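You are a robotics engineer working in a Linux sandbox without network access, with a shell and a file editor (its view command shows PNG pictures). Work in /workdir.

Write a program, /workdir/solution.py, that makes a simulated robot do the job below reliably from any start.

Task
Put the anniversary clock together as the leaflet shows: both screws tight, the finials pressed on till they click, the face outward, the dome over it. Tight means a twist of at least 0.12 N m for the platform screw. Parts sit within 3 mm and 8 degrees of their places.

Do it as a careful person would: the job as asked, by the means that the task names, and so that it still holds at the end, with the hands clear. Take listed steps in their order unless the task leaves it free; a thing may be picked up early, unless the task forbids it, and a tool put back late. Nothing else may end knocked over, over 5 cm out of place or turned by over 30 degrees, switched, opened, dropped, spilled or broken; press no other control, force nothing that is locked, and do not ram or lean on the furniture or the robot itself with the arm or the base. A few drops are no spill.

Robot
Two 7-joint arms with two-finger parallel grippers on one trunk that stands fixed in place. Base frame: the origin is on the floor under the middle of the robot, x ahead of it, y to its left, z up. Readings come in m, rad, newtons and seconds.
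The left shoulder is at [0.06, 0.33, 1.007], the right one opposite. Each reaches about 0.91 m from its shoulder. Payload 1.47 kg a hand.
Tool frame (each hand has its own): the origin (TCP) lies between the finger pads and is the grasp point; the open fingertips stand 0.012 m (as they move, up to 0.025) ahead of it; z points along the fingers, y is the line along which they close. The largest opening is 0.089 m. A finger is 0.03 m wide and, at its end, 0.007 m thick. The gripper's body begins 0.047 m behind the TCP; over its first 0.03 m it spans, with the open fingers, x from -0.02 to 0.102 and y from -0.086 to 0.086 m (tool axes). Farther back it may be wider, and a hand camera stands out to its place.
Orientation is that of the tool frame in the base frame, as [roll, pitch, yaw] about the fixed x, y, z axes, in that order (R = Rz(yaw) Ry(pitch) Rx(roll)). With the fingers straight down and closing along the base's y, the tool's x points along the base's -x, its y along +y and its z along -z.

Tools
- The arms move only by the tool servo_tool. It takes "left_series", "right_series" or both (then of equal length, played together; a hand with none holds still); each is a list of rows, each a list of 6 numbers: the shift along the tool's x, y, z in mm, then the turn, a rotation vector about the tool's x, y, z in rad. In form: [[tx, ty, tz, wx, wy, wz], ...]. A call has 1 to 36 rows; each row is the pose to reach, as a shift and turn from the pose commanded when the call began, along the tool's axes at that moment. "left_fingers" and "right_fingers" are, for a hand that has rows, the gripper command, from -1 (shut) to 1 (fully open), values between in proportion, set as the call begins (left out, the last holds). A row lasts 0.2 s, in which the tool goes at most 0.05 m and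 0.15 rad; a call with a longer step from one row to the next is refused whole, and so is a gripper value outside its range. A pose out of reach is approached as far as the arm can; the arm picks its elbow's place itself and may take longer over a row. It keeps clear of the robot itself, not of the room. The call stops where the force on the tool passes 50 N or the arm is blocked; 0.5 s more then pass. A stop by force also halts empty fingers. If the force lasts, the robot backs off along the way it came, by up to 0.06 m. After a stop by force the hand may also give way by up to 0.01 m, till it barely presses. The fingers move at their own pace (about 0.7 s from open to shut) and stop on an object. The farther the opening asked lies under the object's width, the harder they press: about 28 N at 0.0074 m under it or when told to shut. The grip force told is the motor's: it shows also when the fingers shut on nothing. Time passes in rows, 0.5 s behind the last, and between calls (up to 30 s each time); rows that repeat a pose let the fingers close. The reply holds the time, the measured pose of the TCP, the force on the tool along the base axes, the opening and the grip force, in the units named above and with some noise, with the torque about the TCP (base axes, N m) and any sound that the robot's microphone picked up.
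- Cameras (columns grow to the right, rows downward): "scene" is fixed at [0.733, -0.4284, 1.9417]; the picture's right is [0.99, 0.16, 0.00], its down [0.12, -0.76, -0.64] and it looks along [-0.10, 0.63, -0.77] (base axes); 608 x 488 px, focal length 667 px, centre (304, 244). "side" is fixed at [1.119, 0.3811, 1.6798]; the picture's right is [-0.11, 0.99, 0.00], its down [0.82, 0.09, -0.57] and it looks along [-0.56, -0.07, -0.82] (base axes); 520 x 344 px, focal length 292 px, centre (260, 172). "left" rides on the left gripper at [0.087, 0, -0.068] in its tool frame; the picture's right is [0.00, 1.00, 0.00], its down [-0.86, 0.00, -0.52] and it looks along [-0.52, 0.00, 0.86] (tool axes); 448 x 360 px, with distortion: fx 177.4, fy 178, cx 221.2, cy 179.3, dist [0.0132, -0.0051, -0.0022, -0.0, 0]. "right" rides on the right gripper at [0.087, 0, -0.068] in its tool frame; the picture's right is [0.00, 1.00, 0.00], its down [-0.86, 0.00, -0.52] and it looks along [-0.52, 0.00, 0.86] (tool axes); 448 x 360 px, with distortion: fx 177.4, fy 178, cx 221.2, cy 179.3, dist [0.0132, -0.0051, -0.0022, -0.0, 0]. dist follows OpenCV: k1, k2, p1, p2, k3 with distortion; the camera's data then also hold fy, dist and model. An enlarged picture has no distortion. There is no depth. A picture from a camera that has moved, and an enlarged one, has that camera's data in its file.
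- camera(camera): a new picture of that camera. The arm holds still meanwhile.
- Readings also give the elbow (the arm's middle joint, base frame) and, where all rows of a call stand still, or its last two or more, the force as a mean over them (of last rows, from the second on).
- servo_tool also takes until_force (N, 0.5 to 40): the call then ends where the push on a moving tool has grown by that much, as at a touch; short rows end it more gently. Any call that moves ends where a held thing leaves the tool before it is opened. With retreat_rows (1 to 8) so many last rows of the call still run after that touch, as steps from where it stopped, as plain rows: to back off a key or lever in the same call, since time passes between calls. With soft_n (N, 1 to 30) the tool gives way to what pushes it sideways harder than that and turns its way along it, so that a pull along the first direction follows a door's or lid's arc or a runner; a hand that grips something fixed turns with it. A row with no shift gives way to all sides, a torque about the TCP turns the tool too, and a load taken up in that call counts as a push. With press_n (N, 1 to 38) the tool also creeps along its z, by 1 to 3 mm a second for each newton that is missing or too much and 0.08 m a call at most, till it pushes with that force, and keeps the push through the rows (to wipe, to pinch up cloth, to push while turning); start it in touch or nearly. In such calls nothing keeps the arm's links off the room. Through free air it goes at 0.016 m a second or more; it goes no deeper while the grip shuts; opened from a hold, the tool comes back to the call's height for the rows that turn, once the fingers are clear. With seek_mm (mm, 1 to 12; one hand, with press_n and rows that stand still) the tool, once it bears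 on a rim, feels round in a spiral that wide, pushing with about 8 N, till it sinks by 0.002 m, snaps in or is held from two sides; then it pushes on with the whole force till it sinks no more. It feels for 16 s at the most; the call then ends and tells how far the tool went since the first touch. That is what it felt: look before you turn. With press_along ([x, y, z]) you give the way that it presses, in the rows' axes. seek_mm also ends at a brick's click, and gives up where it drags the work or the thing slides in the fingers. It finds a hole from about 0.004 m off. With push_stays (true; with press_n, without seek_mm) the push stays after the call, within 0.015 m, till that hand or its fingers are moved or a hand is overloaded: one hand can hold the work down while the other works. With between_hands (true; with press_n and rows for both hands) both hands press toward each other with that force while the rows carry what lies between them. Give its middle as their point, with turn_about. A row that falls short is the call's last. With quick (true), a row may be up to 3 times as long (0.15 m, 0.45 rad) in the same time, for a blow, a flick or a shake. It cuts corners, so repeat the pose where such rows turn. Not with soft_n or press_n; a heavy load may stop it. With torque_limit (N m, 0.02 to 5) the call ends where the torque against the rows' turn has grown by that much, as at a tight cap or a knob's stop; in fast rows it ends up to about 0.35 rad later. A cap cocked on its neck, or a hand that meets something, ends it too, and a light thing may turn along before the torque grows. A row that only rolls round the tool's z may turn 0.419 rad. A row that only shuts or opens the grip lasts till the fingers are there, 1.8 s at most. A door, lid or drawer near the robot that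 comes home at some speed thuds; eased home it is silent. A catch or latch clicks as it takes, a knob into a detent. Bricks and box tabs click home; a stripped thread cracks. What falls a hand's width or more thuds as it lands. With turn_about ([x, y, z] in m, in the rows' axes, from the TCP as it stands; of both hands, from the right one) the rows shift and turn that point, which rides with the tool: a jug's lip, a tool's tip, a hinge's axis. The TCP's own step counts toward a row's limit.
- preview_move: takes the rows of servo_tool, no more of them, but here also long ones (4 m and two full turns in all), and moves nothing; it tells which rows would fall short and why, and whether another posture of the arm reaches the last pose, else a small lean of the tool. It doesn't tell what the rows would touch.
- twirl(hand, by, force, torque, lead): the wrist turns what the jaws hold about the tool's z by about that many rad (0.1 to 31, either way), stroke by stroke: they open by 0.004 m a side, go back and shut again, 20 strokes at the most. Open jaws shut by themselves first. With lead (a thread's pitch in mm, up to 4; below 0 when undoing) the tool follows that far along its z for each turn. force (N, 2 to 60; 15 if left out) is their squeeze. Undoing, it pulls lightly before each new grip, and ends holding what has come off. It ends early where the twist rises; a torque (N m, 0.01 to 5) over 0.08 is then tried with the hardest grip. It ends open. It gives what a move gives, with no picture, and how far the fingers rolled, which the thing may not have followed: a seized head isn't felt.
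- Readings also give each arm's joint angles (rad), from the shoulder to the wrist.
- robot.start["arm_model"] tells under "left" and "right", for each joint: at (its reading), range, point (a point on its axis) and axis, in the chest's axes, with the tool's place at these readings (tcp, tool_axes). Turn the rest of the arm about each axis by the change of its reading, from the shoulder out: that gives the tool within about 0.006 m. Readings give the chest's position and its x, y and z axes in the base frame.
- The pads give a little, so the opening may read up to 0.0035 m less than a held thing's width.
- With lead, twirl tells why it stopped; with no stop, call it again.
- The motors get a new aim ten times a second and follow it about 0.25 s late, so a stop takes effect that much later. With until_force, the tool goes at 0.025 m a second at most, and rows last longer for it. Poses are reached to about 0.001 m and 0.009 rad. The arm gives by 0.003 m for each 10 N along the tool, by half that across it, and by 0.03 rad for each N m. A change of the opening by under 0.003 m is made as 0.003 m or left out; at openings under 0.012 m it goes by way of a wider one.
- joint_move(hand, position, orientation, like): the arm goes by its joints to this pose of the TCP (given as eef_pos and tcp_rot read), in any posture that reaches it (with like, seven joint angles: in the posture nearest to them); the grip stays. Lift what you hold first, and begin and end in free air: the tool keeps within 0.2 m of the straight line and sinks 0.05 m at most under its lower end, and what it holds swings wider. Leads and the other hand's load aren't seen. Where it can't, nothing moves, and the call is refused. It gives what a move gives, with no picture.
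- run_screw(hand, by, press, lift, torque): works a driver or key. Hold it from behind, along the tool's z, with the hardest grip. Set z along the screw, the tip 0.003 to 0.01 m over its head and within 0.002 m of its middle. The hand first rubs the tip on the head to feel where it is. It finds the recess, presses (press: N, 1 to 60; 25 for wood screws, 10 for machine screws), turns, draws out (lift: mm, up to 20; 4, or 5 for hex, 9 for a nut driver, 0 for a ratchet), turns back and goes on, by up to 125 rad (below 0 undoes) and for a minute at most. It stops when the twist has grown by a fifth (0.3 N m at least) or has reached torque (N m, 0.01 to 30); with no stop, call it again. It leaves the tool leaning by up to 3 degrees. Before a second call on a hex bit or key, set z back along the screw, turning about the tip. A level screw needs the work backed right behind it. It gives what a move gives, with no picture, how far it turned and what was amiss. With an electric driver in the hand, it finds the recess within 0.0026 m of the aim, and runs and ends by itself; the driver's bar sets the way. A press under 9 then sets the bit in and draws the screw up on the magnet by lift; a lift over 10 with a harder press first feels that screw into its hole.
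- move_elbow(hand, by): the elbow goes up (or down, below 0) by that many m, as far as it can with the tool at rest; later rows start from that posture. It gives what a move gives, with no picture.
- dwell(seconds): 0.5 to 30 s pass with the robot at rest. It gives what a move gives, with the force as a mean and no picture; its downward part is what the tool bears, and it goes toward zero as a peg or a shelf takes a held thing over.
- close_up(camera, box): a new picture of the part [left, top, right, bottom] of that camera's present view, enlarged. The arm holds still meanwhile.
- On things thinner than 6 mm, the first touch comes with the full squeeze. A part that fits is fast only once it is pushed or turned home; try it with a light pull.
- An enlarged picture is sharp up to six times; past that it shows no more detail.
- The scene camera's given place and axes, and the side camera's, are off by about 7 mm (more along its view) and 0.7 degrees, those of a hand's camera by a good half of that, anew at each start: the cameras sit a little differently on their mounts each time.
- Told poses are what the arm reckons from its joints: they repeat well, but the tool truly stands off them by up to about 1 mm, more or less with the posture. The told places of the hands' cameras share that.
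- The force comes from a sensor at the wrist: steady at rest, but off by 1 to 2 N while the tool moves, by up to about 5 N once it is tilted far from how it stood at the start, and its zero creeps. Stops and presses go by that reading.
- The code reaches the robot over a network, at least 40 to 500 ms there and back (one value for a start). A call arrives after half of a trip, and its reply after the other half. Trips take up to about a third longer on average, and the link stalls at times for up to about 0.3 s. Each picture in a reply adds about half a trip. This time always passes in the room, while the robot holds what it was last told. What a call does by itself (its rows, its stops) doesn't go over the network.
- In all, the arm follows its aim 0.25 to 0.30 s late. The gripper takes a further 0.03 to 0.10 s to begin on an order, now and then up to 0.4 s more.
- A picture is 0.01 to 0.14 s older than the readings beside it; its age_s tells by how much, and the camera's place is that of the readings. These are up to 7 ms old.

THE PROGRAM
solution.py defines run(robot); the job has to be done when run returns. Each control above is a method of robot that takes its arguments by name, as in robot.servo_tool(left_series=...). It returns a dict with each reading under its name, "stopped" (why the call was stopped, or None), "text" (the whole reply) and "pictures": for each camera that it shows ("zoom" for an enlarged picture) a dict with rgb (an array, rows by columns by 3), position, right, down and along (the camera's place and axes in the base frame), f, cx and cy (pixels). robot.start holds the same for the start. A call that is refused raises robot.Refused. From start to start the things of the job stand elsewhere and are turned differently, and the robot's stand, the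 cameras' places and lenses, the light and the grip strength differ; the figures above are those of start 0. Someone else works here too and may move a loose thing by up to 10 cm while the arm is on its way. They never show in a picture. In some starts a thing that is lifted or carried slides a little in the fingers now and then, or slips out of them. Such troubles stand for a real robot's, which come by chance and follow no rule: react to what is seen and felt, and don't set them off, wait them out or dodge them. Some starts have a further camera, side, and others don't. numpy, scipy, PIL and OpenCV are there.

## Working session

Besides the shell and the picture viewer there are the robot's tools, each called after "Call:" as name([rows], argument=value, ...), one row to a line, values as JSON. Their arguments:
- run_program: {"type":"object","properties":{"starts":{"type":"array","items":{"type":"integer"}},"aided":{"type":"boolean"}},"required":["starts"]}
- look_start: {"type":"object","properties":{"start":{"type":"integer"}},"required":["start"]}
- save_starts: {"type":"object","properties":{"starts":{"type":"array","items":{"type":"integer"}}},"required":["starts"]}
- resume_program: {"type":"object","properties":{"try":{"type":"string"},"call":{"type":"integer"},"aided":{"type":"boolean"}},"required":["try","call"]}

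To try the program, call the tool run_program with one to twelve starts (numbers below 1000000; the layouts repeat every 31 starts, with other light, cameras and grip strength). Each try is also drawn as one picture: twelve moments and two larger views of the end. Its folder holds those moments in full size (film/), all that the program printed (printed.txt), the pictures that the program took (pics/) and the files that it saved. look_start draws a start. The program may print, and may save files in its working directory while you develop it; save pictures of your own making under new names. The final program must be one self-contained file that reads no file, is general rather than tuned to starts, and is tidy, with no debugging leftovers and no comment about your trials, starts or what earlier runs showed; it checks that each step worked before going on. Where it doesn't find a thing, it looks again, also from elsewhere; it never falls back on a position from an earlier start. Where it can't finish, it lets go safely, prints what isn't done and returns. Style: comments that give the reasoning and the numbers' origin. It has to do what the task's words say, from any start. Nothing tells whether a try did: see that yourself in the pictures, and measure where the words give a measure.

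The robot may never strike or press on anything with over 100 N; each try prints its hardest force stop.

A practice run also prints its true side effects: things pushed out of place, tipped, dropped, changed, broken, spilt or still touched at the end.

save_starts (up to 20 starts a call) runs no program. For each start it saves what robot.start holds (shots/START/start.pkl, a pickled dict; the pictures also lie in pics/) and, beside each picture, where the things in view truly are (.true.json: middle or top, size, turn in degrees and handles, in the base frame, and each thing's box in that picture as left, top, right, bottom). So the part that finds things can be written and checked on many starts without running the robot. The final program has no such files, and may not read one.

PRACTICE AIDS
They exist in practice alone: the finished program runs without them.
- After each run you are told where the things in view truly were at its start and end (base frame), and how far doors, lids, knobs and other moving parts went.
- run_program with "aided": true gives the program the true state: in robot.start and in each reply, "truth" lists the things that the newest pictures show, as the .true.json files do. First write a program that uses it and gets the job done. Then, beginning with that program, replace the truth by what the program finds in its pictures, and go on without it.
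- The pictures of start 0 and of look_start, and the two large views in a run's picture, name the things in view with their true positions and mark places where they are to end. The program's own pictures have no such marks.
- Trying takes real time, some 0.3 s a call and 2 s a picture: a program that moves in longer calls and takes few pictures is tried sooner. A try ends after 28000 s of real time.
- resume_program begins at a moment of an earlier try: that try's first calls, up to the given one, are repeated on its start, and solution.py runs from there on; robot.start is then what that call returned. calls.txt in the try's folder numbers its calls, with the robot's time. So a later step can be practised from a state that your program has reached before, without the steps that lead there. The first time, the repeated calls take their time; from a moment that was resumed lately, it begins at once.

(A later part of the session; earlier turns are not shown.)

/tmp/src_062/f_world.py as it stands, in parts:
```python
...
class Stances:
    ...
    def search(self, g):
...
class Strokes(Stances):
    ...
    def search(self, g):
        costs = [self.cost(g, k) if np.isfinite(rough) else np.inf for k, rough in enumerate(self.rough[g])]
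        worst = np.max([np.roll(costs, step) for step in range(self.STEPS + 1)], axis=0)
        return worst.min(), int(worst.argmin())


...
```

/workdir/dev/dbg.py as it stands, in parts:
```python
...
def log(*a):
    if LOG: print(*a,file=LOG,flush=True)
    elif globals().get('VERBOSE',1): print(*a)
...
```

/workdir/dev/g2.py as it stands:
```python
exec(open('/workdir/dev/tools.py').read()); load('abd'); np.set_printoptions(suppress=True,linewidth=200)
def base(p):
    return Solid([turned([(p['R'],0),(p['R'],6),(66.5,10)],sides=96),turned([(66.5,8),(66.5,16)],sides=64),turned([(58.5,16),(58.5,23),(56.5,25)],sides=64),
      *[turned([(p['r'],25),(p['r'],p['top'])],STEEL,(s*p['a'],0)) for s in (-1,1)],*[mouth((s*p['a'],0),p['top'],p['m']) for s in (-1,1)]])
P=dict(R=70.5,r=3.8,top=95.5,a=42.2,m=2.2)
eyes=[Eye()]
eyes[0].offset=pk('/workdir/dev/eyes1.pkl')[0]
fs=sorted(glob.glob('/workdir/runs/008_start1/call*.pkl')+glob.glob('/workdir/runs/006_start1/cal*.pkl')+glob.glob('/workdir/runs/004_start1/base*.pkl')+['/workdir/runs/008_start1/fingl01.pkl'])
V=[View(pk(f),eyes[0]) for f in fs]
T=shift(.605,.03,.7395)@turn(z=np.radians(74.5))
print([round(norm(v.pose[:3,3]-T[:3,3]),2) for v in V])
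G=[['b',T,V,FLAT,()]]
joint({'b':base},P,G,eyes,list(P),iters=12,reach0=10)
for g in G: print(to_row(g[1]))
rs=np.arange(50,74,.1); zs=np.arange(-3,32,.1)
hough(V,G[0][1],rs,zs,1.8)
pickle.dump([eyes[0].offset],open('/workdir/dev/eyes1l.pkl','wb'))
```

```bash
cd /workdir; cat /tmp/g2.py; cat dev/lg3.sh; grep -h -A12 "step fit the finial" runs/06[0-2]_start*/log.txt | grep -c . ; python - <<'E'
import glob,re
for f in sorted(glob.glob('/workdir/runs/0[56]*_start*/log.txt')):
    if f.split('/')[-2][:3]<'058': continue
    L=open(f).read().split('\n'); on=False; out=[]
    for l in L:
        if ' step ' in l: on='fit the finial' in l
        if on and re.search(' (sought|confirm|met too soon) |TROUBLE',l): out.append(re.sub(r'^#\d+ t=\d+ ','',l)[:75])
    s=[ (o,out[i+1] if i+1<len(out) else '') for i,o in enumerate(out) if o.startswith('sought')]
    for a,b in s: print(f.split('/')[-2],a,'|',b[:60])
E
```

```text
import glob,re,sys,pickle,numpy as np
from scipy.spatial.transform import Rotation as R
np.set_printoptions(precision=1,suppress=True,linewidth=200)
def arr(s): return np.array([float(x) for x in s.split()])
for r in sorted(glob.glob('/workdir/runs/062_start*')):
    try: Q={q[0]:q for q in pickle.load(open(r+'/q.pkl','rb'))}
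    except: continue
    on=False; line=''
    for l in open(r+'/log.txt'):
        if ' grip finial' in l: on=True
        elif ' grip ' in l or ' step ' in l:
            on=False
            if line: print(line); line=''
        elif on:
            m=re.match(r'#(\d+)',l)
            if not m: continue
            n=int(m.group(1))
            if ' in hand ' in l:
                if line: print(line)
                v=arr(re.findall(r'\[(.*?)\]',l)[-1]); line='%s ih%s sh%s'%(r[14:].replace('start',''),v[[0,2,4]],re.search(r'tilt \S+ (\S+)',l).group(1)[:4])
            m=re.search(r'(lowered|sought|line up) .*?\[(.*?)\](?: \[(.*?)\])?',l.replace('line up','line up x'))
            if m and m.group(1)!='line up' and n in Q:
                M=R.from_euler('xyz',Q[n][5][1]).as_matrix(); y=M[:,1]; f=np.cross(y,[0,0,1]); f*=np.sign(f@(M[:,2]-M[:,0])); B=np.array([f,np.cross([0,0,1],f),[0,0,1]])
                if 'lo' not in line[20:]: line+=' %s lean%.0f'%(Q[n][1][0],np.degrees(np.arccos(-M[2,2]))*np.sign(M[2,0]))
                line+=' %s%s'%(m.group(1)[:2],B@arr(m.group(2)))
                if m.group(1)=='sought': line+=' F%s'%(B@arr(m.group(3)))
            if ' confirm ' in l and 'cf' not in line: line+=' cf%s'%re.search(r'tilt \S+ (\S+)',l).group(1)[:4]
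    if line: print(line)
#!/bin/bash
# lg3.sh RUN from to [skip]
awk -v a=$2 -v b=$3 '{ if (match($0,/^ *#[0-9]+/)) {s=substr($0,RSTART,RLENGTH); gsub(/[ #]/,"",s); n=s+0} if (n>=a && n<=b) print }' /workdir/runs/$1/log.txt | grep -v " jm \|^      \|base turn\|step fit\|without\|line up\|twirl {${4:+\|$4}" | sed 's/  */ /g; s/\[.work., //; s/ t=[0-9]*//' | awk '/ plan /{p=$0; next} {if(p!=""){print p; p=""} print}' | cut -c1-${W:-120}
899
058_start1 sought None [-0.   -0.03  2.12] [2.6 1.5 7. ] | confirm finial [601.1  14.  888. ] tilt 0.6 0.8475 [-0.56  0
058_start1 sought None [ 0.61 -0.12  2.09] [0.9 2.7 7.4] | confirm finial [608.1  46.6 888.5] tilt 0.7 0.8448 [-0.69 -0
058_start6 sought None [-0.87 -0.55  1.72] [3.4 0.3 6.9] | confirm finial [689.4  69.9 887.9] tilt 0.5 0.931 [-0.1   0.
058_start7 sought None [1.41 0.89 2.8 ] [-1.6 -0.6  8.7] | TROUBLE the finial's place is not where it was ['work', 'bri
059_start34 sought stopped in row 2 (right hand): it sank and bears again, or is held f | sought None [-0.77 -2.34  2.04] [-0.9 -1.1  6.6]
059_start34 sought None [-0.77 -2.34  2.04] [-0.9 -1.1  6.6] | confirm finial [605.1  20.3 889.5] tilt 0.2 0.9368 [ 0.06  0
059_start34 sought None [-0.46 -0.41  1.75] [-0.8  0.5  7.8] | confirm finial [604.7  54.1 888.7] tilt 0.7 0.8333 [-0.53 -0
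059_start34 sought None [-0.18 -0.74  1.76] [0.3 1.3 6.7] | confirm finial [605.6  18.3 888.6] tilt 0.5 0.9333 [ 0.58  0
059_start43 sought None [-0.    1.    2.89] [-0.8 -2.3  8.2] | confirm finial [649.3  91.5 888.5] tilt 0.4 0.8833 [-0.41 -0
059_start9 sought None [ 0.39 -0.92  1.59] [ 2.1 -0.2  5.5] | confirm finial [638.4  83.2 888.7] tilt 0.8 0.8167 [ -1.05  
060_start11 sought None [ 0.99 -0.33  0.84] [-1.7  0.5  8.4] | confirm finial [605.1  89.9 888.1] tilt 0.5 0.8596 [-0.63  0
060_start15 sought stopped in row 2 (right hand): it sank and bears again, or is held f | sought None [-1.81 -1.24  3.69] [1.7 1.4 8.1]
060_start15 sought None [-1.81 -1.24  3.69] [1.7 1.4 8.1] | confirm finial [631.1  82.3 888.8] tilt 0.5 0.8 [-1.03  0.55
060_start15 sought None [-1.53 -0.3   3.6 ] [-2.5  0.6  8. ] | confirm finial [634.2 116.2 888.4] tilt 0.5 0.9107 [-0.73  0
060_start16 sought None [-0.62 -0.46  2.44] [-0.8  0.5  8.3] | confirm finial [666.3  94.2 888.5] tilt 0.6 1.0 [ -0.82  -0.
060_start16 sought None [ 1.07 -0.47  2.12] [-1.3 -0.4  8. ] | confirm finial [674.2  60.9 888. ] tilt 0.4 0.8814 [ -0.48  
060_start18 sought None [1.75 0.22 5.72] [-2.8 -1.3  8.1] | TROUBLE the movement is not where it was ['work', 'bring', '
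060_start18 sought None [-0.83 -0.71  2.36] [-0.7  2.4  8.3] | confirm finial [434.5 497.7 888.6] tilt 0.7 0.9821 [-0.83  0
060_start19 sought None [-3.16  0.96  1.51] [1.1 0.3 8.9] | sought None [-0.06  0.97  6.03] [-1.   1.1  9.2]
060_start19 sought None [-0.06  0.97  6.03] [-1.   1.1  9.2] | confirm finial [657.6  95.6 888.5] tilt 0.4 0.1868 [ 0.43 -0
061_start13 sought None [ 0.37 -1.31  2.03] [1.  2.8 7.3] | confirm finial [395.9 441.7 888.6] tilt 0.4 1.0 [-0.41  0.33
061_start31 sought None [-0.38 -0.44  1.82] [-3.1  4.6  4.7] | confirm finial [468.8 397.  887.6] tilt 0.7 0.8596 [-0.77  0
061_start31 sought None [0.03 0.42 1.28] [-1.6  1.1  2. ] | confirm finial [435.7 385.5 887.7] tilt 0.5 0.7857 [-0.43 -0
061_start37 sought None [-4.12 -0.55  3.39] [1.6 0.3 8.6] | TROUBLE the finial's place is not where it was ['work', 'bri
061_start37 sought None [0.51 0.65 1.81] [-1.4 -0.6  8.1] | confirm finial [671.9  68.1 889.3] tilt 1.1 0.7119 [ -1.17  
061_start41 sought stopped in row 2 (right hand): it sank and bears again, or is held f | sought None [-0.8   2.28  2.64] [ 2.2 -3.7  8.5]
061_start41 sought None [-0.8   2.28  2.64] [ 2.2 -3.7  8.5] | confirm finial [590.9  49.8 887.5] tilt 0.2 0.0233 [-0.01 -0
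061_start41 sought None [0.73 1.5  1.33] [-4.1  1.2 10.8] | confirm finial [605.2  79.5 888.6] tilt 0.5 0.9167 [-0.48 -0
061_start41 sought None [0.06 0.27 1.29] [ 2.9 -1.   6.5] | confirm finial [592.2  46.8 888.4] tilt 0.5 0.8621 [-0.4   0
061_start49 sought None [-0.33  0.48  2.18] [-2.8 -1.4  9.6] | confirm finial [433.3 493.8 888.2] tilt 0.7 0.8667 [ -0.84  
061_start49 sought None [-0.94  0.64  2.57] [ 3.4 -1.8  7.4] | confirm finial [421.5 462.3 887.9] tilt 0.6 0.9153 [-0.51  0
062_start32 sought None [0.21 0.37 1.68] [-0.9 -0.7  7.2] | confirm finial [611.1  48.8 888.4] tilt 0.6 0.9508 [ -0.7   
062_start48 sought None [-2.96 -1.09  2.2 ] [3.1 2.6 6.4] | sought None [0.13 0.26 6.91] [2.6 3.1 7. ]
062_start48 sought None [0.13 0.26 6.91] [2.6 3.1 7. ] | sought None [ 0.21 -2.16 -0.97] [0.7 2.3 8.1]
062_start48 sought None [ 0.21 -2.16 -0.97] [0.7 2.3 8.1] | confirm finial [641.6  73.1 887.3] tilt 0.1 0.102 [-0.04 -0.
062_start50 sought None [-0.57  0.46  1.08] [3.1 1.3 7.6] | confirm finial [686.   90.3 888. ] tilt 0.4 0.9298 [-0.45  0
062_start72 sought stopped in row 2 (right hand): it sank and bears again, or is held f | confirm finial [606.4  79.4 888.7] tilt 0.2 0.7931 [-0.33  0
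```

```bash
cd /workdir; cat src/c_models.py src/g_find.py
```

```text
# ---------------------------------------------------------------- the kit, measured in the hand cameras' pictures
# Millimetres. A part's origin is the middle of its underside, and its z is up in the finished clock.

SIDES = (-1, 1)
ROD, ROD_TOP, PLINTH, LEDGE = 42.0, 95.4, 25.5, 16.3
ARM_PIN, ARM_TOP = 15.9, 9.7
PILLAR_HEIGHT, PLATFORM_THICK, CASE_TOP, SHANK = 65.8, 4.2, 36.0, 4.4
BOARD_THICK = 8 * MM

DISC = Solid([turned([(70.8, 0), (70.8, 6), (66.8, 10)], sides=96), turned([(66.8, 8), (66.8, LEDGE)], sides=64),
              turned([(58.7, LEDGE), (58.7, 23), (56.2, PLINTH)], sides=64), block(15, 15, (PLINTH, 32.5))])
RODS = Solid([piece for s in SIDES for piece in (
    turned([(4, PLINTH), (4, ROD_TOP)], STEEL, (s * ROD, 0)), mouth((s * ROD, 0), ROD_TOP, 2.65))])
BASE = Solid(DISC.pieces + RODS.pieces, spacing=3 * MM)

ROD_END = Solid([turned([(4, SHANK - 0.2), (4, SHANK - 0.1)], STEEL), mouth((0, 0), SHANK - 0.1, 2.65)])

PENDULUM = Solid([
    block(4.9, 4.9, (0, 7.3)), *[block(27.2, 2.75, (7.3, ARM_TOP), yaw=s * np.pi / 4) for s in SIDES],
    turned([(2.95, ARM_TOP), (2.95, 34)]), turned([(2.95, 34), (6.45, 37), (6.45, 52.8), (1.5, 58)]),
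    turned([(1.5, 58), (1.5, 62.5)]),
    *[pin((x * ARM_PIN, y * ARM_PIN), ARM_TOP, 23, 1.9) for x in SIDES for y in SIDES]])

WEIGHT = Solid([turned([(5, 0), (7.6, 2.8), (8, 5.5), (8, 10.3), (7.6, 13), (5, 15.8)]),
                mouth((0, 0), 0.9, 2.6), mouth((0, 0), 14.9, 2.6)])

PILLAR = Solid([
    turned([(6.9, 6), (6.9, PILLAR_HEIGHT - 6)]), turned([(7.9, 0), (7.9, 4), (6.4, 6.5)]),
    turned([(7.9, PILLAR_HEIGHT), (7.9, PILLAR_HEIGHT - 4), (6.4, PILLAR_HEIGHT - 6.5)]),
    mouth((0, 0), 0, 4.6), mouth((0, 0), PILLAR_HEIGHT, 4.6)])

PLATE = Solid([block(52, 14, (0, PLATFORM_THICK)),
               *[turned([(4.6, -0.04), (4.6, PLATFORM_THICK + 0.04)], HEAD, (s * ROD, 0), 16) for s in SIDES]])
PLATE_PINS = Solid([pin((s * 12, 0), PLATFORM_THICK, 12.5) for s in SIDES])
PLATFORM = Solid(PLATE.pieces + PLATE_PINS.pieces)

SCREW = Solid([
    turned([(1.9, 0), (2.35, 0.6), (2.35, SHANK)], HEAD), turned([(6.15, SHANK), (6.15, 5.1)], STEEL),
    turned([(4.5, 5.1), (4.5, 7.2), (3.75, 8.4)], HEAD), mouth((0, 0), 8.4, 2.85)], spacing=1.5 * MM)

# The channel for the face runs along the movement's -y side, between two stops and behind two lips.
MOVEMENT = Solid([
    block(24, 11, (0, CASE_TOP)), block(28.4, (-18, -11), (0, 3)),
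    *[block((s * 21, s * 28.4), (-18, -15), (0, 21.3)) for s in SIDES],
    *[block((s * 25.6, s * 28.4), (-15, -11), (0, 21.3)) for s in SIDES],
    *[pin((s * 17, 2), CASE_TOP, 42.5) for s in SIDES]])

FINIAL_PIN = Solid([pin((0, 0), 0, 6.5)])
FINIAL = Solid([turned([(5.85, 0), (5.85, 16.1), (2.5, 19.1)]), turned([(2.5, 19.1), (4.1, 22.5), (0.7, 31)])])

# The dial is on the face's -y side.
FACE = Solid([
    Piece([(s * x, y, z) for s in SIDES for y in (-1.5, 1.5)
           for x, z in [(23.3, 0), (24.8, 1.5), (24.8, 48.9), (13, 55.4), (0.1, 57.4)]], BRASS),
    Piece([(22 * np.cos(a), y, 27 + 22 * np.sin(a)) for a in np.arange(32) * np.pi / 16 for y in (-1.6, -1.4)], DIAL)])

KNOB = Solid([turned([(9.5, 193.6), (11, 192), (11, 180), (7, 175.3)]), turned([(7, 175.3), (14.5, 171.5), (14.5, 170)])])
DOME = Solid(
    [*KNOB.pieces,
     *[Piece([(r * np.cos(t), r * np.sin(t), z) for t in (a, a + np.pi / 16) for r in (62.5, 63.7) for z in (0, 5.4)],
             BRASS) for a in np.arange(32) * np.pi / 16]],
    [turned([(63.5, 0), (63.5, 130), (57, 147), (42, 161), (22, 169), (8, 171)], OTHER)], 4 * MM)


def handle(profile, stuff):
    """A piece of the screwdriver's handle, whose section is a rounded oblong."""
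    a = np.arange(32) * np.pi / 16
    ring = np.c_[np.cos(a), np.sin(a)]
    ring *= [0.92, 1] / (np.abs(ring) ** 2.8).sum(1, keepdims=True) ** (1 / 2.8)
    return Piece([(r * x, r * y, z) for r, z in profile for x, y in ring], stuff)


# Its origin is its point. The shaft mirrors its surroundings and has no edges to trust; the yellow counts as brass.
WING = [(0.95, 0), (2.6, 2.1), (2.9, 4.3), (2.9, 16)]
HANDLE = Solid([
    turned([(3, 17), (3, 44)], OTHER), handle([(12, 44), (14.4, 48.5), (13.2, 55)], BRASS),
    handle([(13.2, 55), (15.9, 64), (17.3, 86.5)], BLACK), handle([(17.3, 86.5), (13.1, 92), (5, 95)], BRASS)])
SCREWDRIVER = Solid([turned(WING, BLACK), *HANDLE.pieces])
# Between the pads its spin is known, for the wings stand square to the handle's flats.
BLADE = Solid([turned([(0.6, 0), (1.3, 4), (2.85, 14), (2.85, 16)], BLACK), turned([(2.95, 16), (2.95, 17)], STEEL),
               *[Piece(apply(turn(z=spin), [(s * r, t * 0.3, z) for r, z in WING for s in SIDES for t in SIDES]), BLACK)
                 for spin in (0, np.pi / 2)]])
BLADE_AND_SHAFT = Solid([*BLADE.pieces, turned([(3.02, 17), (3.02, 27)], STEEL)])


def board(fixtures):
    """A blue board, with its origin in the middle of its top; x runs to the right as the robot sees it."""
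    solid = Solid([block(135, 130, (-8, -0.1), OTHER), block(135, 130, (-0.1, 0), BLUE), *fixtures])
    # Its flat top counts as ground; only the rim and the fixtures are obstacles.
    top = skin(solid.pieces[1], 2 * MM)
    solid.cloud = np.vstack([top[(np.abs(top[:, :2]) > [0.133, 0.128]).any(1)], Solid(fixtures).cloud])
    return solid


LEFT_BOARD = board([
    *[turned([(1.8, 0), (1.8, 8)], WOOD, (x, -90), 8) for x in (-90, -40, 10, 60)],
    *[turned([(3.5, 0), (3.5, 14)], WOOD, (x, -20), 12) for x in (-90, -30)],
    *[block((x - 4, x + 4), (55, 95), (0, 9.5), WOOD) for x in (-75, -15)],
    block((68.5, 101.5), 16.5, (0, 7), WOOD), block((55, 95), (80, 90), (0, 9), WOOD)])

RIGHT_BOARD = board([
    *[turned([(1.8, 0), (1.8, 6)], WOOD, (100, y), 8) for y in (40, 95)],
    *[turned([(8, 0), (8, 12.4)], WOOD, (x, -100)) for x in (60, 105)],
    *[block((-104, -14), (y - 2.5, y + 2.5), (0, 7), WOOD) for y in (-70, -110)]])

# An A3 sheet that leans back on its easel; the origin is the middle of its lower edge.
LEAFLET = Solid(
    [Piece([(x, y, z) for x in (-210, 210) for y, z in ((0, 0), (1, 0), (149, 257), (150, 257))], DIAL),
     Piece([(x, y, z) for x in (-210, 210) for y, z in ((8, 0), (190, 0), (152, 250))], OTHER)], spacing=8 * MM)


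# ---------------------------------------------------------------- the hand

CAMERA_MOUNT = frame([0.0865, 0, -0.0676], [-0.517, 0, 0.856], [0, 1, 0])
FULL_OPENING = 0.089
FINGER_HALF, FINGER_CORNER = 15.7, 3.5
FINGER_END = 4.5 * MM    # from a pad's face to the middle of its finger's flat end


def fingertip(opening):
    """How far the tips stand ahead of the TCP: 12 mm when open, and they swing on links of 55 mm."""
    return 0.012 + np.sqrt(0.055 ** 2 - (opening / 2 - 0.009) ** 2) - 0.042


def finger_plate(half, y, z, corner):
    arc = np.linspace(0, np.pi / 2, 4)
    rim = [(half - corner + corner * np.cos(a), z[1] - corner + corner * np.sin(a)) for a in arc] + [(half, z[0])]
    return Piece([(s * x, side, height) for s in SIDES for x, height in rim for side in y], BLACK)


@functools.lru_cache(maxsize=64)
def _fingers(tenths):
    h, tip = tenths / 20, fingertip(tenths * 1e-4) / MM
    return Solid([piece for s in SIDES for piece in (
        finger_plate(14.7, (s * h, s * (h + 2.1)), (tip - 38, tip - 1.4), 3),
        finger_plate(FINGER_HALF, (s * (h + 2.1), s * (h + 7)), (tip - 38, tip), 4),
        finger_plate(7.8, (s * (h + 7), s * (h + 13.9)), (tip - 50, tip - 8.7), 5),
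        block(14, (s * (h + 1), s * (h + 22)), (tip - 62, tip - 32), OTHER))] + [block(32, 54, (-100, -47), OTHER)])


def fingers(opening):
    """The fingers as they show in a picture (pad, plate, boss and joint), and the body behind them."""
    return _fingers(round(opening * 1e4))


def hand_boxes(opening, gap=None):
    """Low and high corners of boxes round the hand's +y half; the fingers come first.

    With gap, the fingers' boxes cover all openings from that one up.
    """
    h, tip = opening / 2 / MM, fingertip(opening if gap is None else gap) / MM
    inner = h if gap is None else gap / 2 / MM
    return np.array([
        [(-FINGER_HALF, inner, tip - 41), (FINGER_HALF, h + 7, tip)],
        [(-8, inner, tip - 41), (8, h + 14, tip - 8.7)],
        [(-15, inner, tip - 70), (15, h + 20, tip - 39)],
        [(-14, h + 20, tip - 75), (14, h + 36, tip - 50)],
        [(-9, h + 36, -100), (9, h + 53, tip - 60)],
        [(-28, -54, -100), (34, 54, -47)],          # body
        [(-42, -54, -290), (42, 54, -100)],         # body and wrist
        [(-59, -19, -125), (-28, 19, -80)],         # connector
        [(66, -26, -78), (105, 26, -55)],           # camera
        [(66, -26, -102), (118, 26, -72)],
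        [(34, -14, -130), (90, 14, -85)]]) * MM     # its bracket


# What one hand has to leave to the other; the robot stops by itself before their bodies meet.
HAND = Solid([block(16, 60, (-47, 25)), block((-75, 135), 105, (-150, -40)), block(75, 75, (-320, -150))], spacing=15 * MM)


def box_gaps(points, T, boxes, rounded=0):
    """The least distance of the points from each box and its mirror image in y; the boxes' frame has the pose T.

    The first so many boxes have a finger's round corners.
    """
    own = np.float32(T[:3, :3].T) @ np.float32(points.T) - np.float32(T[:3, 3] @ T[:3, :3])[:, None]
    own[1] = np.abs(own[1])
    low, high = np.float32(boxes.transpose(1, 2, 0)[..., None])
    own = own[:, ((own > low.min(1) - 0.025) & (own < high.max(1) + 0.025)).all(0)]
    over = np.maximum(low - own[:, None], own[:, None] - high)
    if rounded:
        r = FINGER_CORNER * MM
        x, z = over[0, :rounded] + r, over[2, :rounded] + r
        over[0, :rounded] = np.hypot(np.maximum(x, 0), np.maximum(z, 0)) + np.minimum(np.maximum(x, z), 0) - r
        over[2, :rounded] = -1
    return (np.sqrt((np.maximum(over, 0) ** 2).sum(0)) + np.minimum(over.max(0), 0)).min(1, initial=0.025)


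def hand_corners(boxes):
    """The points of the hand that could touch a flat top first."""
    (_, inner, _), (half, outer, tip) = boxes[0]
    r = FINGER_CORNER * MM
    tips = [(s * (half - r + r * np.cos(a)), y, tip - r + r * np.sin(a))
            for s in SIDES for y in (inner, outer) for a in np.linspace(0, np.pi / 2, 5)]
    points = np.vstack([tips] + [list(itertools.product(*box.T)) for box in boxes[1:]])
    return np.vstack([points, points * [1, -1, 1]])


# ---------------------------------------------------------------- finding things on the table

class Chart:
    """A level square as a picture: its columns run along the base's x, its rows along y."""

    def __init__(self, centre, half, step):
        self.step, self.z, self.n = step, centre[2], 2 * int(half / step) + 1
        self.corner = np.array(centre[:2]) - step * (self.n // 2)

    def place(self, pixels):
        pixels = np.asarray(pixels, float)
        return np.concatenate([self.corner + self.step * pixels, np.full((*pixels.shape[:-1], 1), self.z)], -1)

    def places(self):
        return self.place(np.stack(np.meshgrid(np.arange(self.n), np.arange(self.n)), -1))

    def about(self, point, half):
        """The rows and columns round a point."""
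        column, row = np.clip((point[:2] - self.corner) / self.step, 0, self.n - 1)
        return tuple(slice(max(int(c - half / self.step), 0), int(c + half / self.step) + 1) for c in (row, column))

    def lay(self, view, image):
        """An image of that view, as if all that it shows were painted on the square; zero where it shows nothing."""
        return cv2.remap(image, view.project(self.places).astype(np.float32), None, cv2.INTER_LINEAR)

    def cast(self, view, points):
        """Where points come to lie in such an image."""
        eye = view.pose[:3, 3]
        on_square = eye + (points - eye) * ((self.z - eye[2]) / np.minimum(points[:, 2:] - eye[2], -0.02))
        return (on_square[:, :2] - self.corner) / self.step


def paint(image, pixels, value, margin=0):
    ring = cv2.convexHull((np.clip(pixels, -3e4, 3e4) * 16).astype(np.int32))
    cv2.fillConvexPoly(image, ring, value, cv2.LINE_8, 4)
    if margin:
        cv2.polylines(image, [ring], True, value, max(int(2 * margin), 1), cv2.LINE_8, 4)


def grown(mask, by):
    size = 2 * int(round(by)) + 1
    return cv2.dilate(mask.astype(np.uint8), cv2.getStructuringElement(cv2.MORPH_ELLIPSE, (size, size))) > 0


def blueness(view):
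    """From 0 to 1. Blue exceeds red by 0.14 of their sum on the boards, and by 0.02 at most on table and walls."""
    r, _, b = cv2.split(view.smooth)
    ratio = (b - r) / (b + r + 16)
    return np.clip((ratio - np.percentile(ratio, 70) - 0.03) / 0.05, 0, 1)


def find_boards(views, height):
    """Poses of the left and the right board, to about 10 mm; None unless both show."""
    chart = Chart([0.5, 0, height], 1.0, 5 * MM)
    blue = np.max([chart.lay(view, blueness(view)) for view in views], axis=0)
    small = Chart([0, 0, 0], 0.23, chart.step)
    yaws, scores = np.radians(np.arange(0, 90, 2)), []
    for yaw in yaws:
        out = (np.abs(apply(turn(z=-yaw), small.places))[..., :2].max(-1) - 0.1325).astype(np.float32)
        inside, rim = out < 0, (out > 0) & (out < 0.03)
        scores.append(cv2.filter2D(blue, -1, np.float32(inside / inside.sum() - rim / rim.sum())))
    score, found = np.max(scores, axis=0), []
    for _ in range(2):
        row, column = np.unravel_index(score.argmax(), score.shape)
        if score[row, column] < 0.35:
            return None
        found.append((chart.place([column, row]), yaws[np.array(scores)[:, row, column].argmax()], score[row, column]))
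        score[lengths(chart.places - found[-1][0]) < 0.27] = 0
    left, right = sorted(found, key=lambda board: -azimuth(board[0]))
    return [max((shift(*place) @ turn(z=yaw) @ quarter for quarter in spins(4)), key=lambda T: T[:3, 0] @ (right[0] - left[0]))
            for place, yaw, _ in (left, right)]


def match_kernel(image, chart, half, shape, yaws):
    """The best score and pose of a level pattern; shape gives its weights from x and y in its own frame."""
    places, best = Chart([0, 0, 0], half, chart.step).places, (-np.inf, None)
    for yaw in yaws:
        x, y, _ = np.moveaxis(apply(turn(z=-yaw), places), -1, 0)
        within, without = shape(x, y)
        scores = cv2.filter2D(image, -1, np.float32(within / within.sum() - without / without.sum()),
                              borderType=cv2.BORDER_CONSTANT)
        if scores.max() > best[0]:
            best = scores.max(), shift(*chart.place(np.unravel_index(scores.argmax(), scores.shape)[::-1])) @ turn(z=yaw)
    return best


def rough_poses(kind, steps=1):
    """The ways in which a part may be met with, so many times 15 degrees apart."""
    rests = list(kind.rests) + {
        "face": [np.eye(4)],    # in its holder
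        "platform": [raised(kind.rests[0], 0.0095), kind.resting(10), kind.resting(20, 90)]}.get(kind.name, [])
    return [yaw @ rest for rest in rests for yaw in ROUND[:1 if kind.round and abs(rest[2, 2]) > 0.999 else None:steps]]


class Search:
    """Views laid onto one chart of the table, in which parts are told by their silhouettes.

    What stands out from the ground is its redness, (r - g) / (r + g). Counted from the green table's,
    it is -0.02 on the boards, 0.035 on steel and paper and over 0.07 on brass and wood.
    """

    def __init__(self, world, views, centre, half, step):
        self.world, self.chart = world, Chart([*centre[:2], world.table + 4 * MM], half, step)
        self.views, self.red, self.open = views, [], []
        for view in views:
            # The hand fills the picture from 9 degrees under the camera's axis down.
            shown = view.rgb.any(2) & (np.arange(view.size[1])[:, None] < view.centre[1] + 0.16 * view.f)
            steep = lengths(self.chart.places - view.pose[:3, 3]) < 1.7 * (view.pose[2, 3] - self.chart.z)
            red = self.chart.lay(view, view.tones[..., 2]) - view.eye.table_red
            # The table's own tint drifts by up to 0.02 with the angle of view.
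            cells = cv2.resize(red, None, fx=step / 0.009, fy=step / 0.009, interpolation=cv2.INTER_AREA)
            self.red.append(red - cv2.resize(np.clip(ndimage.percentile_filter(cells, 30, 9), -0.003, 0.02), red.shape))
            self.open.append(np.float32((self.chart.lay(view, np.float32(shown)) > 0.99) & steep))

    def keep_to(self, top, leaflet=None):
        """Heed only what lies within this outline of the table's top, and not under the leaflet's easel."""
        mask = np.zeros_like(self.open[0])
        paint(mask, (top - self.chart.corner) / self.chart.step, 1)
        if leaflet:
            mask = np.float32(~grown(mask == 0, 0.008 / self.chart.step))    # the outline may take in a strip of floor
            easel = apply(leaflet.pose, [(s * x, y, 0) for s in SIDES for x, y in ((0.21, 0), (0.28, 0.03), (0.4, 0.4))])
            paint(mask, (easel[:, :2] - self.chart.corner) / self.chart.step, 0)
        self.open = [weights * mask for weights in self.open]

    def explain(self, thing, margin=2 * MM):
        """From now on, pass over the pixels that a known thing accounts for."""
        for view, red, weights in zip(self.views, self.red, self.open):
            for glass in thing.solid.clear:    # it tints what lies behind it, and its glints pass for steel
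                behind = np.zeros_like(red)
                paint(behind, self.chart.cast(view, apply(thing.pose, glass.points)), 1)
                red += 0.011 * behind
                weights *= 1 - 0.6 * behind
            left = np.ones_like(weights)
            for piece in thing.solid.pieces:
                paint(left, self.chart.cast(view, apply(thing.pose, piece.points)), {BLUE: 1, WOOD: 2}.get(piece.stuff, 0),
                      0 if piece.stuff == BLUE else margin / self.chart.step)
            # A part may have dropped onto a holder. Brass is 0.4 yellower than the ground, and wood only 0.17.
            if (left == 2).any():
                yellow = view.tones[..., 0]
                left[left == 2] = self.chart.lay(view, yellow)[left == 2] > np.median(yellow[::8, ::8]) + 0.3
            weights *= left

    def clues(self, k, steel, window=np.s_[:]):
        """+1 where view k shows that stuff, -1 where it shows bare ground, 0 where it can't tell."""
        scale = ([0.008, 0.028, 0.06, 0.09], [-1, 1, 1, -0.5]) if steel else ([0.008, 0.03, 0.07], [-1, 0.7, 1])
        return np.float32(np.interp(self.red[k][window], *scale) * self.open[k][window])

    def mean_red(self):
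        return np.float32(sum(np.clip(red, -0.03, 0.06) * weights for red, weights in zip(self.red, self.open))
                          / np.maximum(sum(self.open), 1))

    # ------------------------------------------------------------ the large things

    def table_top(self):
        """Round the largest patch that is neither reddish, as floor and walls are, nor dark in any view."""
        other = sum(self.open) == 0
        for view, red, weights in zip(self.views, self.red, self.open):
            light = self.chart.lay(view, view.smooth[..., 1])
            other |= (weights > 0) & ((red > 0.015) | (light < 0.55 * np.median(light[weights > 0])))
        bare = np.uint8(~grown(cv2.medianBlur(np.uint8(other), 3), 0.01 / self.chart.step))
        # The boards stand on it, and their wooden edges must not cut it in two.
        boards = np.vstack([apply(board.pose, board.solid.points) for board in self.world.boards])
        paint(bare, (boards[:, :2] - self.chart.corner) / self.chart.step, 1, 0.022 / self.chart.step)
        labels, _ = ndimage.label(bare)
        largest = grown(labels == np.bincount(labels[labels > 0]).argmax(), 0.008 / self.chart.step)
        return self.chart.place(cv2.convexHull(cv2.findNonZero(np.uint8(largest)))[:, 0])[:, :2]

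    def leaflet(self):
        """By its lower edge: paper behind it, and bare table before it and beyond its ends; unless its last place fits better."""
        def shape(x, y):
            sheet = (np.abs(x) < 0.21) & (y > 0) & (y < 0.025)
            return sheet, (np.abs(x) < 0.25) & (np.abs(y) < 0.025) & ~sheet

        facing = azimuth(self.world.centre[:3, 0])
        score, pose = match_kernel(self.mean_red(), self.chart, 0.26, shape, facing + np.radians(np.arange(-30, 31, 1.5)))
        guesses = [known.pose for known in self.world.scenery] + [raised(pose, -4 * MM)] * bool(score > 0.02)
        fits = [fit(LEAFLET, T, self.views, belief([0.02, 0.01, 0.002, 0.03, 0.002, 0.05]), (), 0.015, spacing=10) for T in guesses]
        pose, share = max(fits, key=lambda fitted: fitted[1], default=(None, 0))
        return share > 0.4 and Thing(LEAFLET, pose)

    def dome(self):
        """By the brass ring at its foot; the glass hardly shows."""
        def shape(x, y):
            off = np.abs(np.hypot(x, y) - 0.063)
            return off < 0.002, (off > 0.005) & (off < 0.009)

        score, pose = match_kernel(self.mean_red(), self.chart, 0.075, shape, [0])
        pose[2, 3] = self.world.ground(apply(pose, DOME.points)).max()
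        pose, share = fit(DOME, pose, self.views_of(pose[:3, 3], 0.06), reach=0.01, rounds=6)
        return score > 0.008 and share > 0.3 and part("dome", pose)

    # ------------------------------------------------------------ the parts

    def agreement(self, places):
        """From -1 to 1: how much the views agree that something not yet explained is at these places."""
        total, count = 0, 0
        for view, red, weights in zip(self.views, self.red, self.open):
            at = np.float32(self.chart.cast(view, places.reshape(-1, 3)).reshape(*places.shape[:-1], 2))
            red, weights = (cv2.remap(image, at, None, cv2.INTER_LINEAR) for image in (red, weights))
            total, count = total + np.clip((red - 0.018) / 0.01, -1, 1) * weights, count + weights
        return np.float32(total / np.maximum(count, 1.4))

    def stands_alone(self, point):
        """Up to 2: how clearly something shows within 2 mm of a point, and nothing 10 mm from it."""
        within, without = self.agreement(point + np.multiply.outer([0.002, 0.01], ROUND[:, :3, 0])).mean(1)
        return within - without

    def sites(self):
        """Where the views agree on something low over the ground, the bulkiest first."""
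        step, sites = self.chart.step, []
        for height in (4 * MM, 22 * MM):
            places = self.chart.places.copy()
            places[..., 2] = self.world.ground(places) + height
            filled = np.float32(cv2.GaussianBlur(self.agreement(places), (0, 0), 1.5 * MM / step) > 0.35)
            bulk = cv2.GaussianBlur(filled, (0, 0), 6 * MM / step) * filled
            peaks, found = (bulk == ndimage.maximum_filter(bulk, int(0.014 / step))) & (bulk > 0.04), []
            for place in places[peaks][np.argsort(-bulk[peaks])]:
                found += [place] * all(norm(place - other) > 0.008 for other in found)
            sites += found
        return sites

    def views_of(self, point, radius):
        """The nearest three views in which something round a point is still open to question."""
        window = self.chart.about(point, radius)
        views = [view for view, weights in zip(self.views, self.open) if weights[window].mean() > 0.15]
        return sorted(views, key=lambda view: norm(view.pose[:3, 3] - point))[:3]

    def match(self, solid, poses, reach):
        """The best of these poses, each shifted by up to reach: by what area the views favour it, and the pose."""
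        chart, r, best = self.chart, int(reach / self.chart.step), (0.0, None)
        middle = apply(poses[0], solid.middle)
        shown = [self.views.index(view) for view in self.views_of(middle, solid.radius)]
        window = chart.about(middle, 2.5 * solid.radius + reach + 0.01)
        corner = np.array([window[1].start, window[0].start])
        clues = {k: self.clues(k, solid is SCREW, window) for k in shown}
        pieces = [piece for piece in solid.pieces if piece.stuff != HOLE]
        points, cuts = np.vstack([piece.points for piece in pieces]), np.cumsum([len(piece.points) for piece in pieces])
        for T in poses:
            gain = np.zeros((2 * r + 1,) * 2)
            for k in shown:
                pixels = chart.cast(self.views[k], apply(T, points)) - corner
                low, high = np.floor(pixels.min(0)).astype(int), np.ceil(pixels.max(0)).astype(int) + 1
                if (low >= r).all() and (high + r <= clues[k].shape[::-1]).all():
                    mask = np.zeros((high - low)[::-1], np.float32)
                    for ring in np.split(pixels - low, cuts[:-1]):
                        paint(mask, ring, 1)
                    gain += cv2.matchTemplate(clues[k][low[1] - r:high[1] + r, low[0] - r:high[0] + r], mask, cv2.TM_CCORR)
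            gain *= chart.step ** 2 / max(len(shown), 1)
            if gain.max() > best[0]:
                row, column = np.unravel_index(gain.argmax(), gain.shape)
                best = gain.max(), shift((column - r) * chart.step, (row - r) * chart.step) @ T
        return best

    def identify(self, site, kinds):
        """The part that accounts best for what shows at a site, if its edges bear it out."""
        foot, rivals = shift(*site[:2], self.world.ground(site)), []
        for kind in kinds:
            solid = kind.solid
            _, T = self.match(solid, [foot @ pose for pose in rough_poses(kind)], 0.6 * solid.radius + 4 * MM)
            if T is not None:
                about = shift(*apply(T, solid.middle))
                floors = self.world.floors(about[:3, 3]) | self.world.floors(site)
                rivals.append((*self.match(solid, [raised(about @ turn(z=a) @ inv(about) @ T, floor - foot[2, 3])
                                                   for a in (0, -0.09, 0.09) for floor in floors], 7 * MM), kind))
        best = 0.0, None
        for gain, T, kind in sorted(rivals, key=lambda rival: -rival[0]):
            if gain > max(best[0], 15 * MM ** 2):
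                middle, small = apply(T, kind.solid.middle), kind.solid.radius < 0.02
                prior = belief([0.004, 0.004, 0.0006] + [0.03 if small else 0.3] * 2 + [0.3], inv(T) @ shift(*middle))
                T, share = fit(kind.solid, T, self.views_of(middle, kind.solid.radius), prior,
                               self.world.near(middle, kind.solid.radius + 0.06), 5 * MM, spacing=3)
                if share > 0.35 and gain * share ** 2 > best[0] and self.world.in_base(apply(T, [kind.solid.middle])) < 0:
                    best = gain * share ** 2, part(kind.name, T, share)
        # From afar, steel has hardly an edge on the grey table; but it shows as a lone spot.
        thing, screw, spot = best[1], KINDS["screw"], 0.3 * self.stands_alone(site)
        if not thing and screw in kinds and spot > 0.42:
            thing = part("screw", foot @ screw.rests[0], spot)
        if thing and thing.kind is screw:
            thing.share = max(thing.share, spot)
        return thing

    def parts(self, kinds):
        """Find one part after another; the caller explains each before it asks for the next."""
        for site in self.sites():
            for _ in range(3):
                near = site + Chart([0, 0, 0], 2 * MM, MM).places
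                thing = self.agreement(near).mean() > 0.3 and self.identify(site, kinds)
                if not thing:
                    break
                yield thing
```

```bash
cd /workdir; ls runs/061_start37 | tail -40; ls runs/061_start37/film | tail -20; cat runs/061_start37/printed.txt | tail; grep -n "dome" runs/061_start37/log.txt | tail -20 | cut -c1-170; ls runs/061_start37/*.png
```

```text
n2527_pan7.pkl
n2527_pan8.jpg
n2527_pan8.pkl
n2527_pan9.jpg
n2527_pan9.pkl
pics
printed.txt
q.pkl
s0155_weight4.pkl
s0188_weight3.pkl
s0217_weight2.pkl
s0252_weight1.pkl
s0285_pillar2.pkl
s0316_pillar1.pkl
s0349_platform1.pkl
s0391_screw2.pkl
s0424_rundownscrew1.pkl
s0447_screw1.pkl
s0472_screw1.pkl
s0504_rundownscrew2.pkl
s0527_tightenthescrews.pkl
s0692_movement1.pkl
s0737_finial2.pkl
s0763_finial2.pkl
s0810_finial2.pkl
s0944_pressfinial2home.pkl
s0973_finial1.pkl
s0986_finial1.pkl
s1120_pressfinial1home.pkl
s1155_face1.pkl
s1189_dome1.pkl
s1210_dome1.pkl
s1378_dome1.pkl
s1540_dome1.pkl
s1706_dome1.pkl
s1877_dome1.pkl
s2040_dome1.pkl
s2200_dome1.pkl
s2359_dome1.pkl
solution.py
00_0s.png
01_50s.png
02_111s.png
03_201s.png
04_318s.png
05_498s.png
06_910s.png
07_1121s.png
08_1379s.png
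09_1702s.png
10_2109s.png
11_2476s.png
While trying to fit the dome (1 to go): the base, the dome or the leaflet is nowhere to be seen.
While trying to fit the dome (1 to go): the base, the dome or the leaflet is nowhere to be seen.
While trying to fit the dome (1 to go): the base, the dome or the leaflet is nowhere to be seen.
While trying to fit the dome (1 to go): the base, the dome or the leaflet is nowhere to be seen.
While trying to fit the dome (1 to go): the base, the dome or the leaflet is nowhere to be seen.
While trying to fit the dome (1 to go): the base, the dome or the leaflet is nowhere to be seen.
While trying to fit the dome (1 to go): the base, the dome or the leaflet is nowhere to be seen.
While trying to fit the dome (1 to go): the base, the dome or the leaflet is nowhere to be seen.
Not done: fit the dome (1 to go).
calls 2529 t 2476 real 4062
618:#1200 t=1722 plan dome left 0.4922 right 0.9783 direct [ -93.      0.    178.04    0.   2617.99    0.  ]
620:#1204 t=1726 last look dome [ 796.3 -449.1  839.2] tilt 0.1 0.9091 0.9286
621:#1207 t=1732 grip dome 0.022 0.022 [ 0.19  0.13  0.08  0.22 -1.44  0.71]
623:TROUBLE the dome slipped out of the right hand ['work', 'bring', 'insert', 'travel', 'cross_over', 'swing_to', 'use']
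624:#1210 t=1736 step fit the dome (1 to go)
645:TROUBLE the base, the dome or the leaflet is nowhere to be seen ['work', 'survey', 'survey']
646:#1378 t=1824 step fit the dome (1 to go)
667:TROUBLE the base, the dome or the leaflet is nowhere to be seen ['work', 'survey', 'survey']
668:#1540 t=1915 step fit the dome (1 to go)
689:TROUBLE the base, the dome or the leaflet is nowhere to be seen ['work', 'survey', 'survey']
690:#1706 t=2006 step fit the dome (1 to go)
711:TROUBLE the base, the dome or the leaflet is nowhere to be seen ['work', 'survey', 'survey']
712:#1877 t=2099 step fit the dome (1 to go)
733:TROUBLE the base, the dome or the leaflet is nowhere to be seen ['work', 'survey', 'survey']
734:#2040 t=2192 step fit the dome (1 to go)
755:TROUBLE the base, the dome or the leaflet is nowhere to be seen ['work', 'survey', 'survey']
756:#2200 t=2280 step fit the dome (1 to go)
777:TROUBLE the base, the dome or the leaflet is nowhere to be seen ['work', 'survey', 'survey']
778:#2359 t=2373 step fit the dome (1 to go)
799:TROUBLE the base, the dome or the leaflet is nowhere to be seen ['work', 'survey', 'survey']
runs/061_start37/film.png
```

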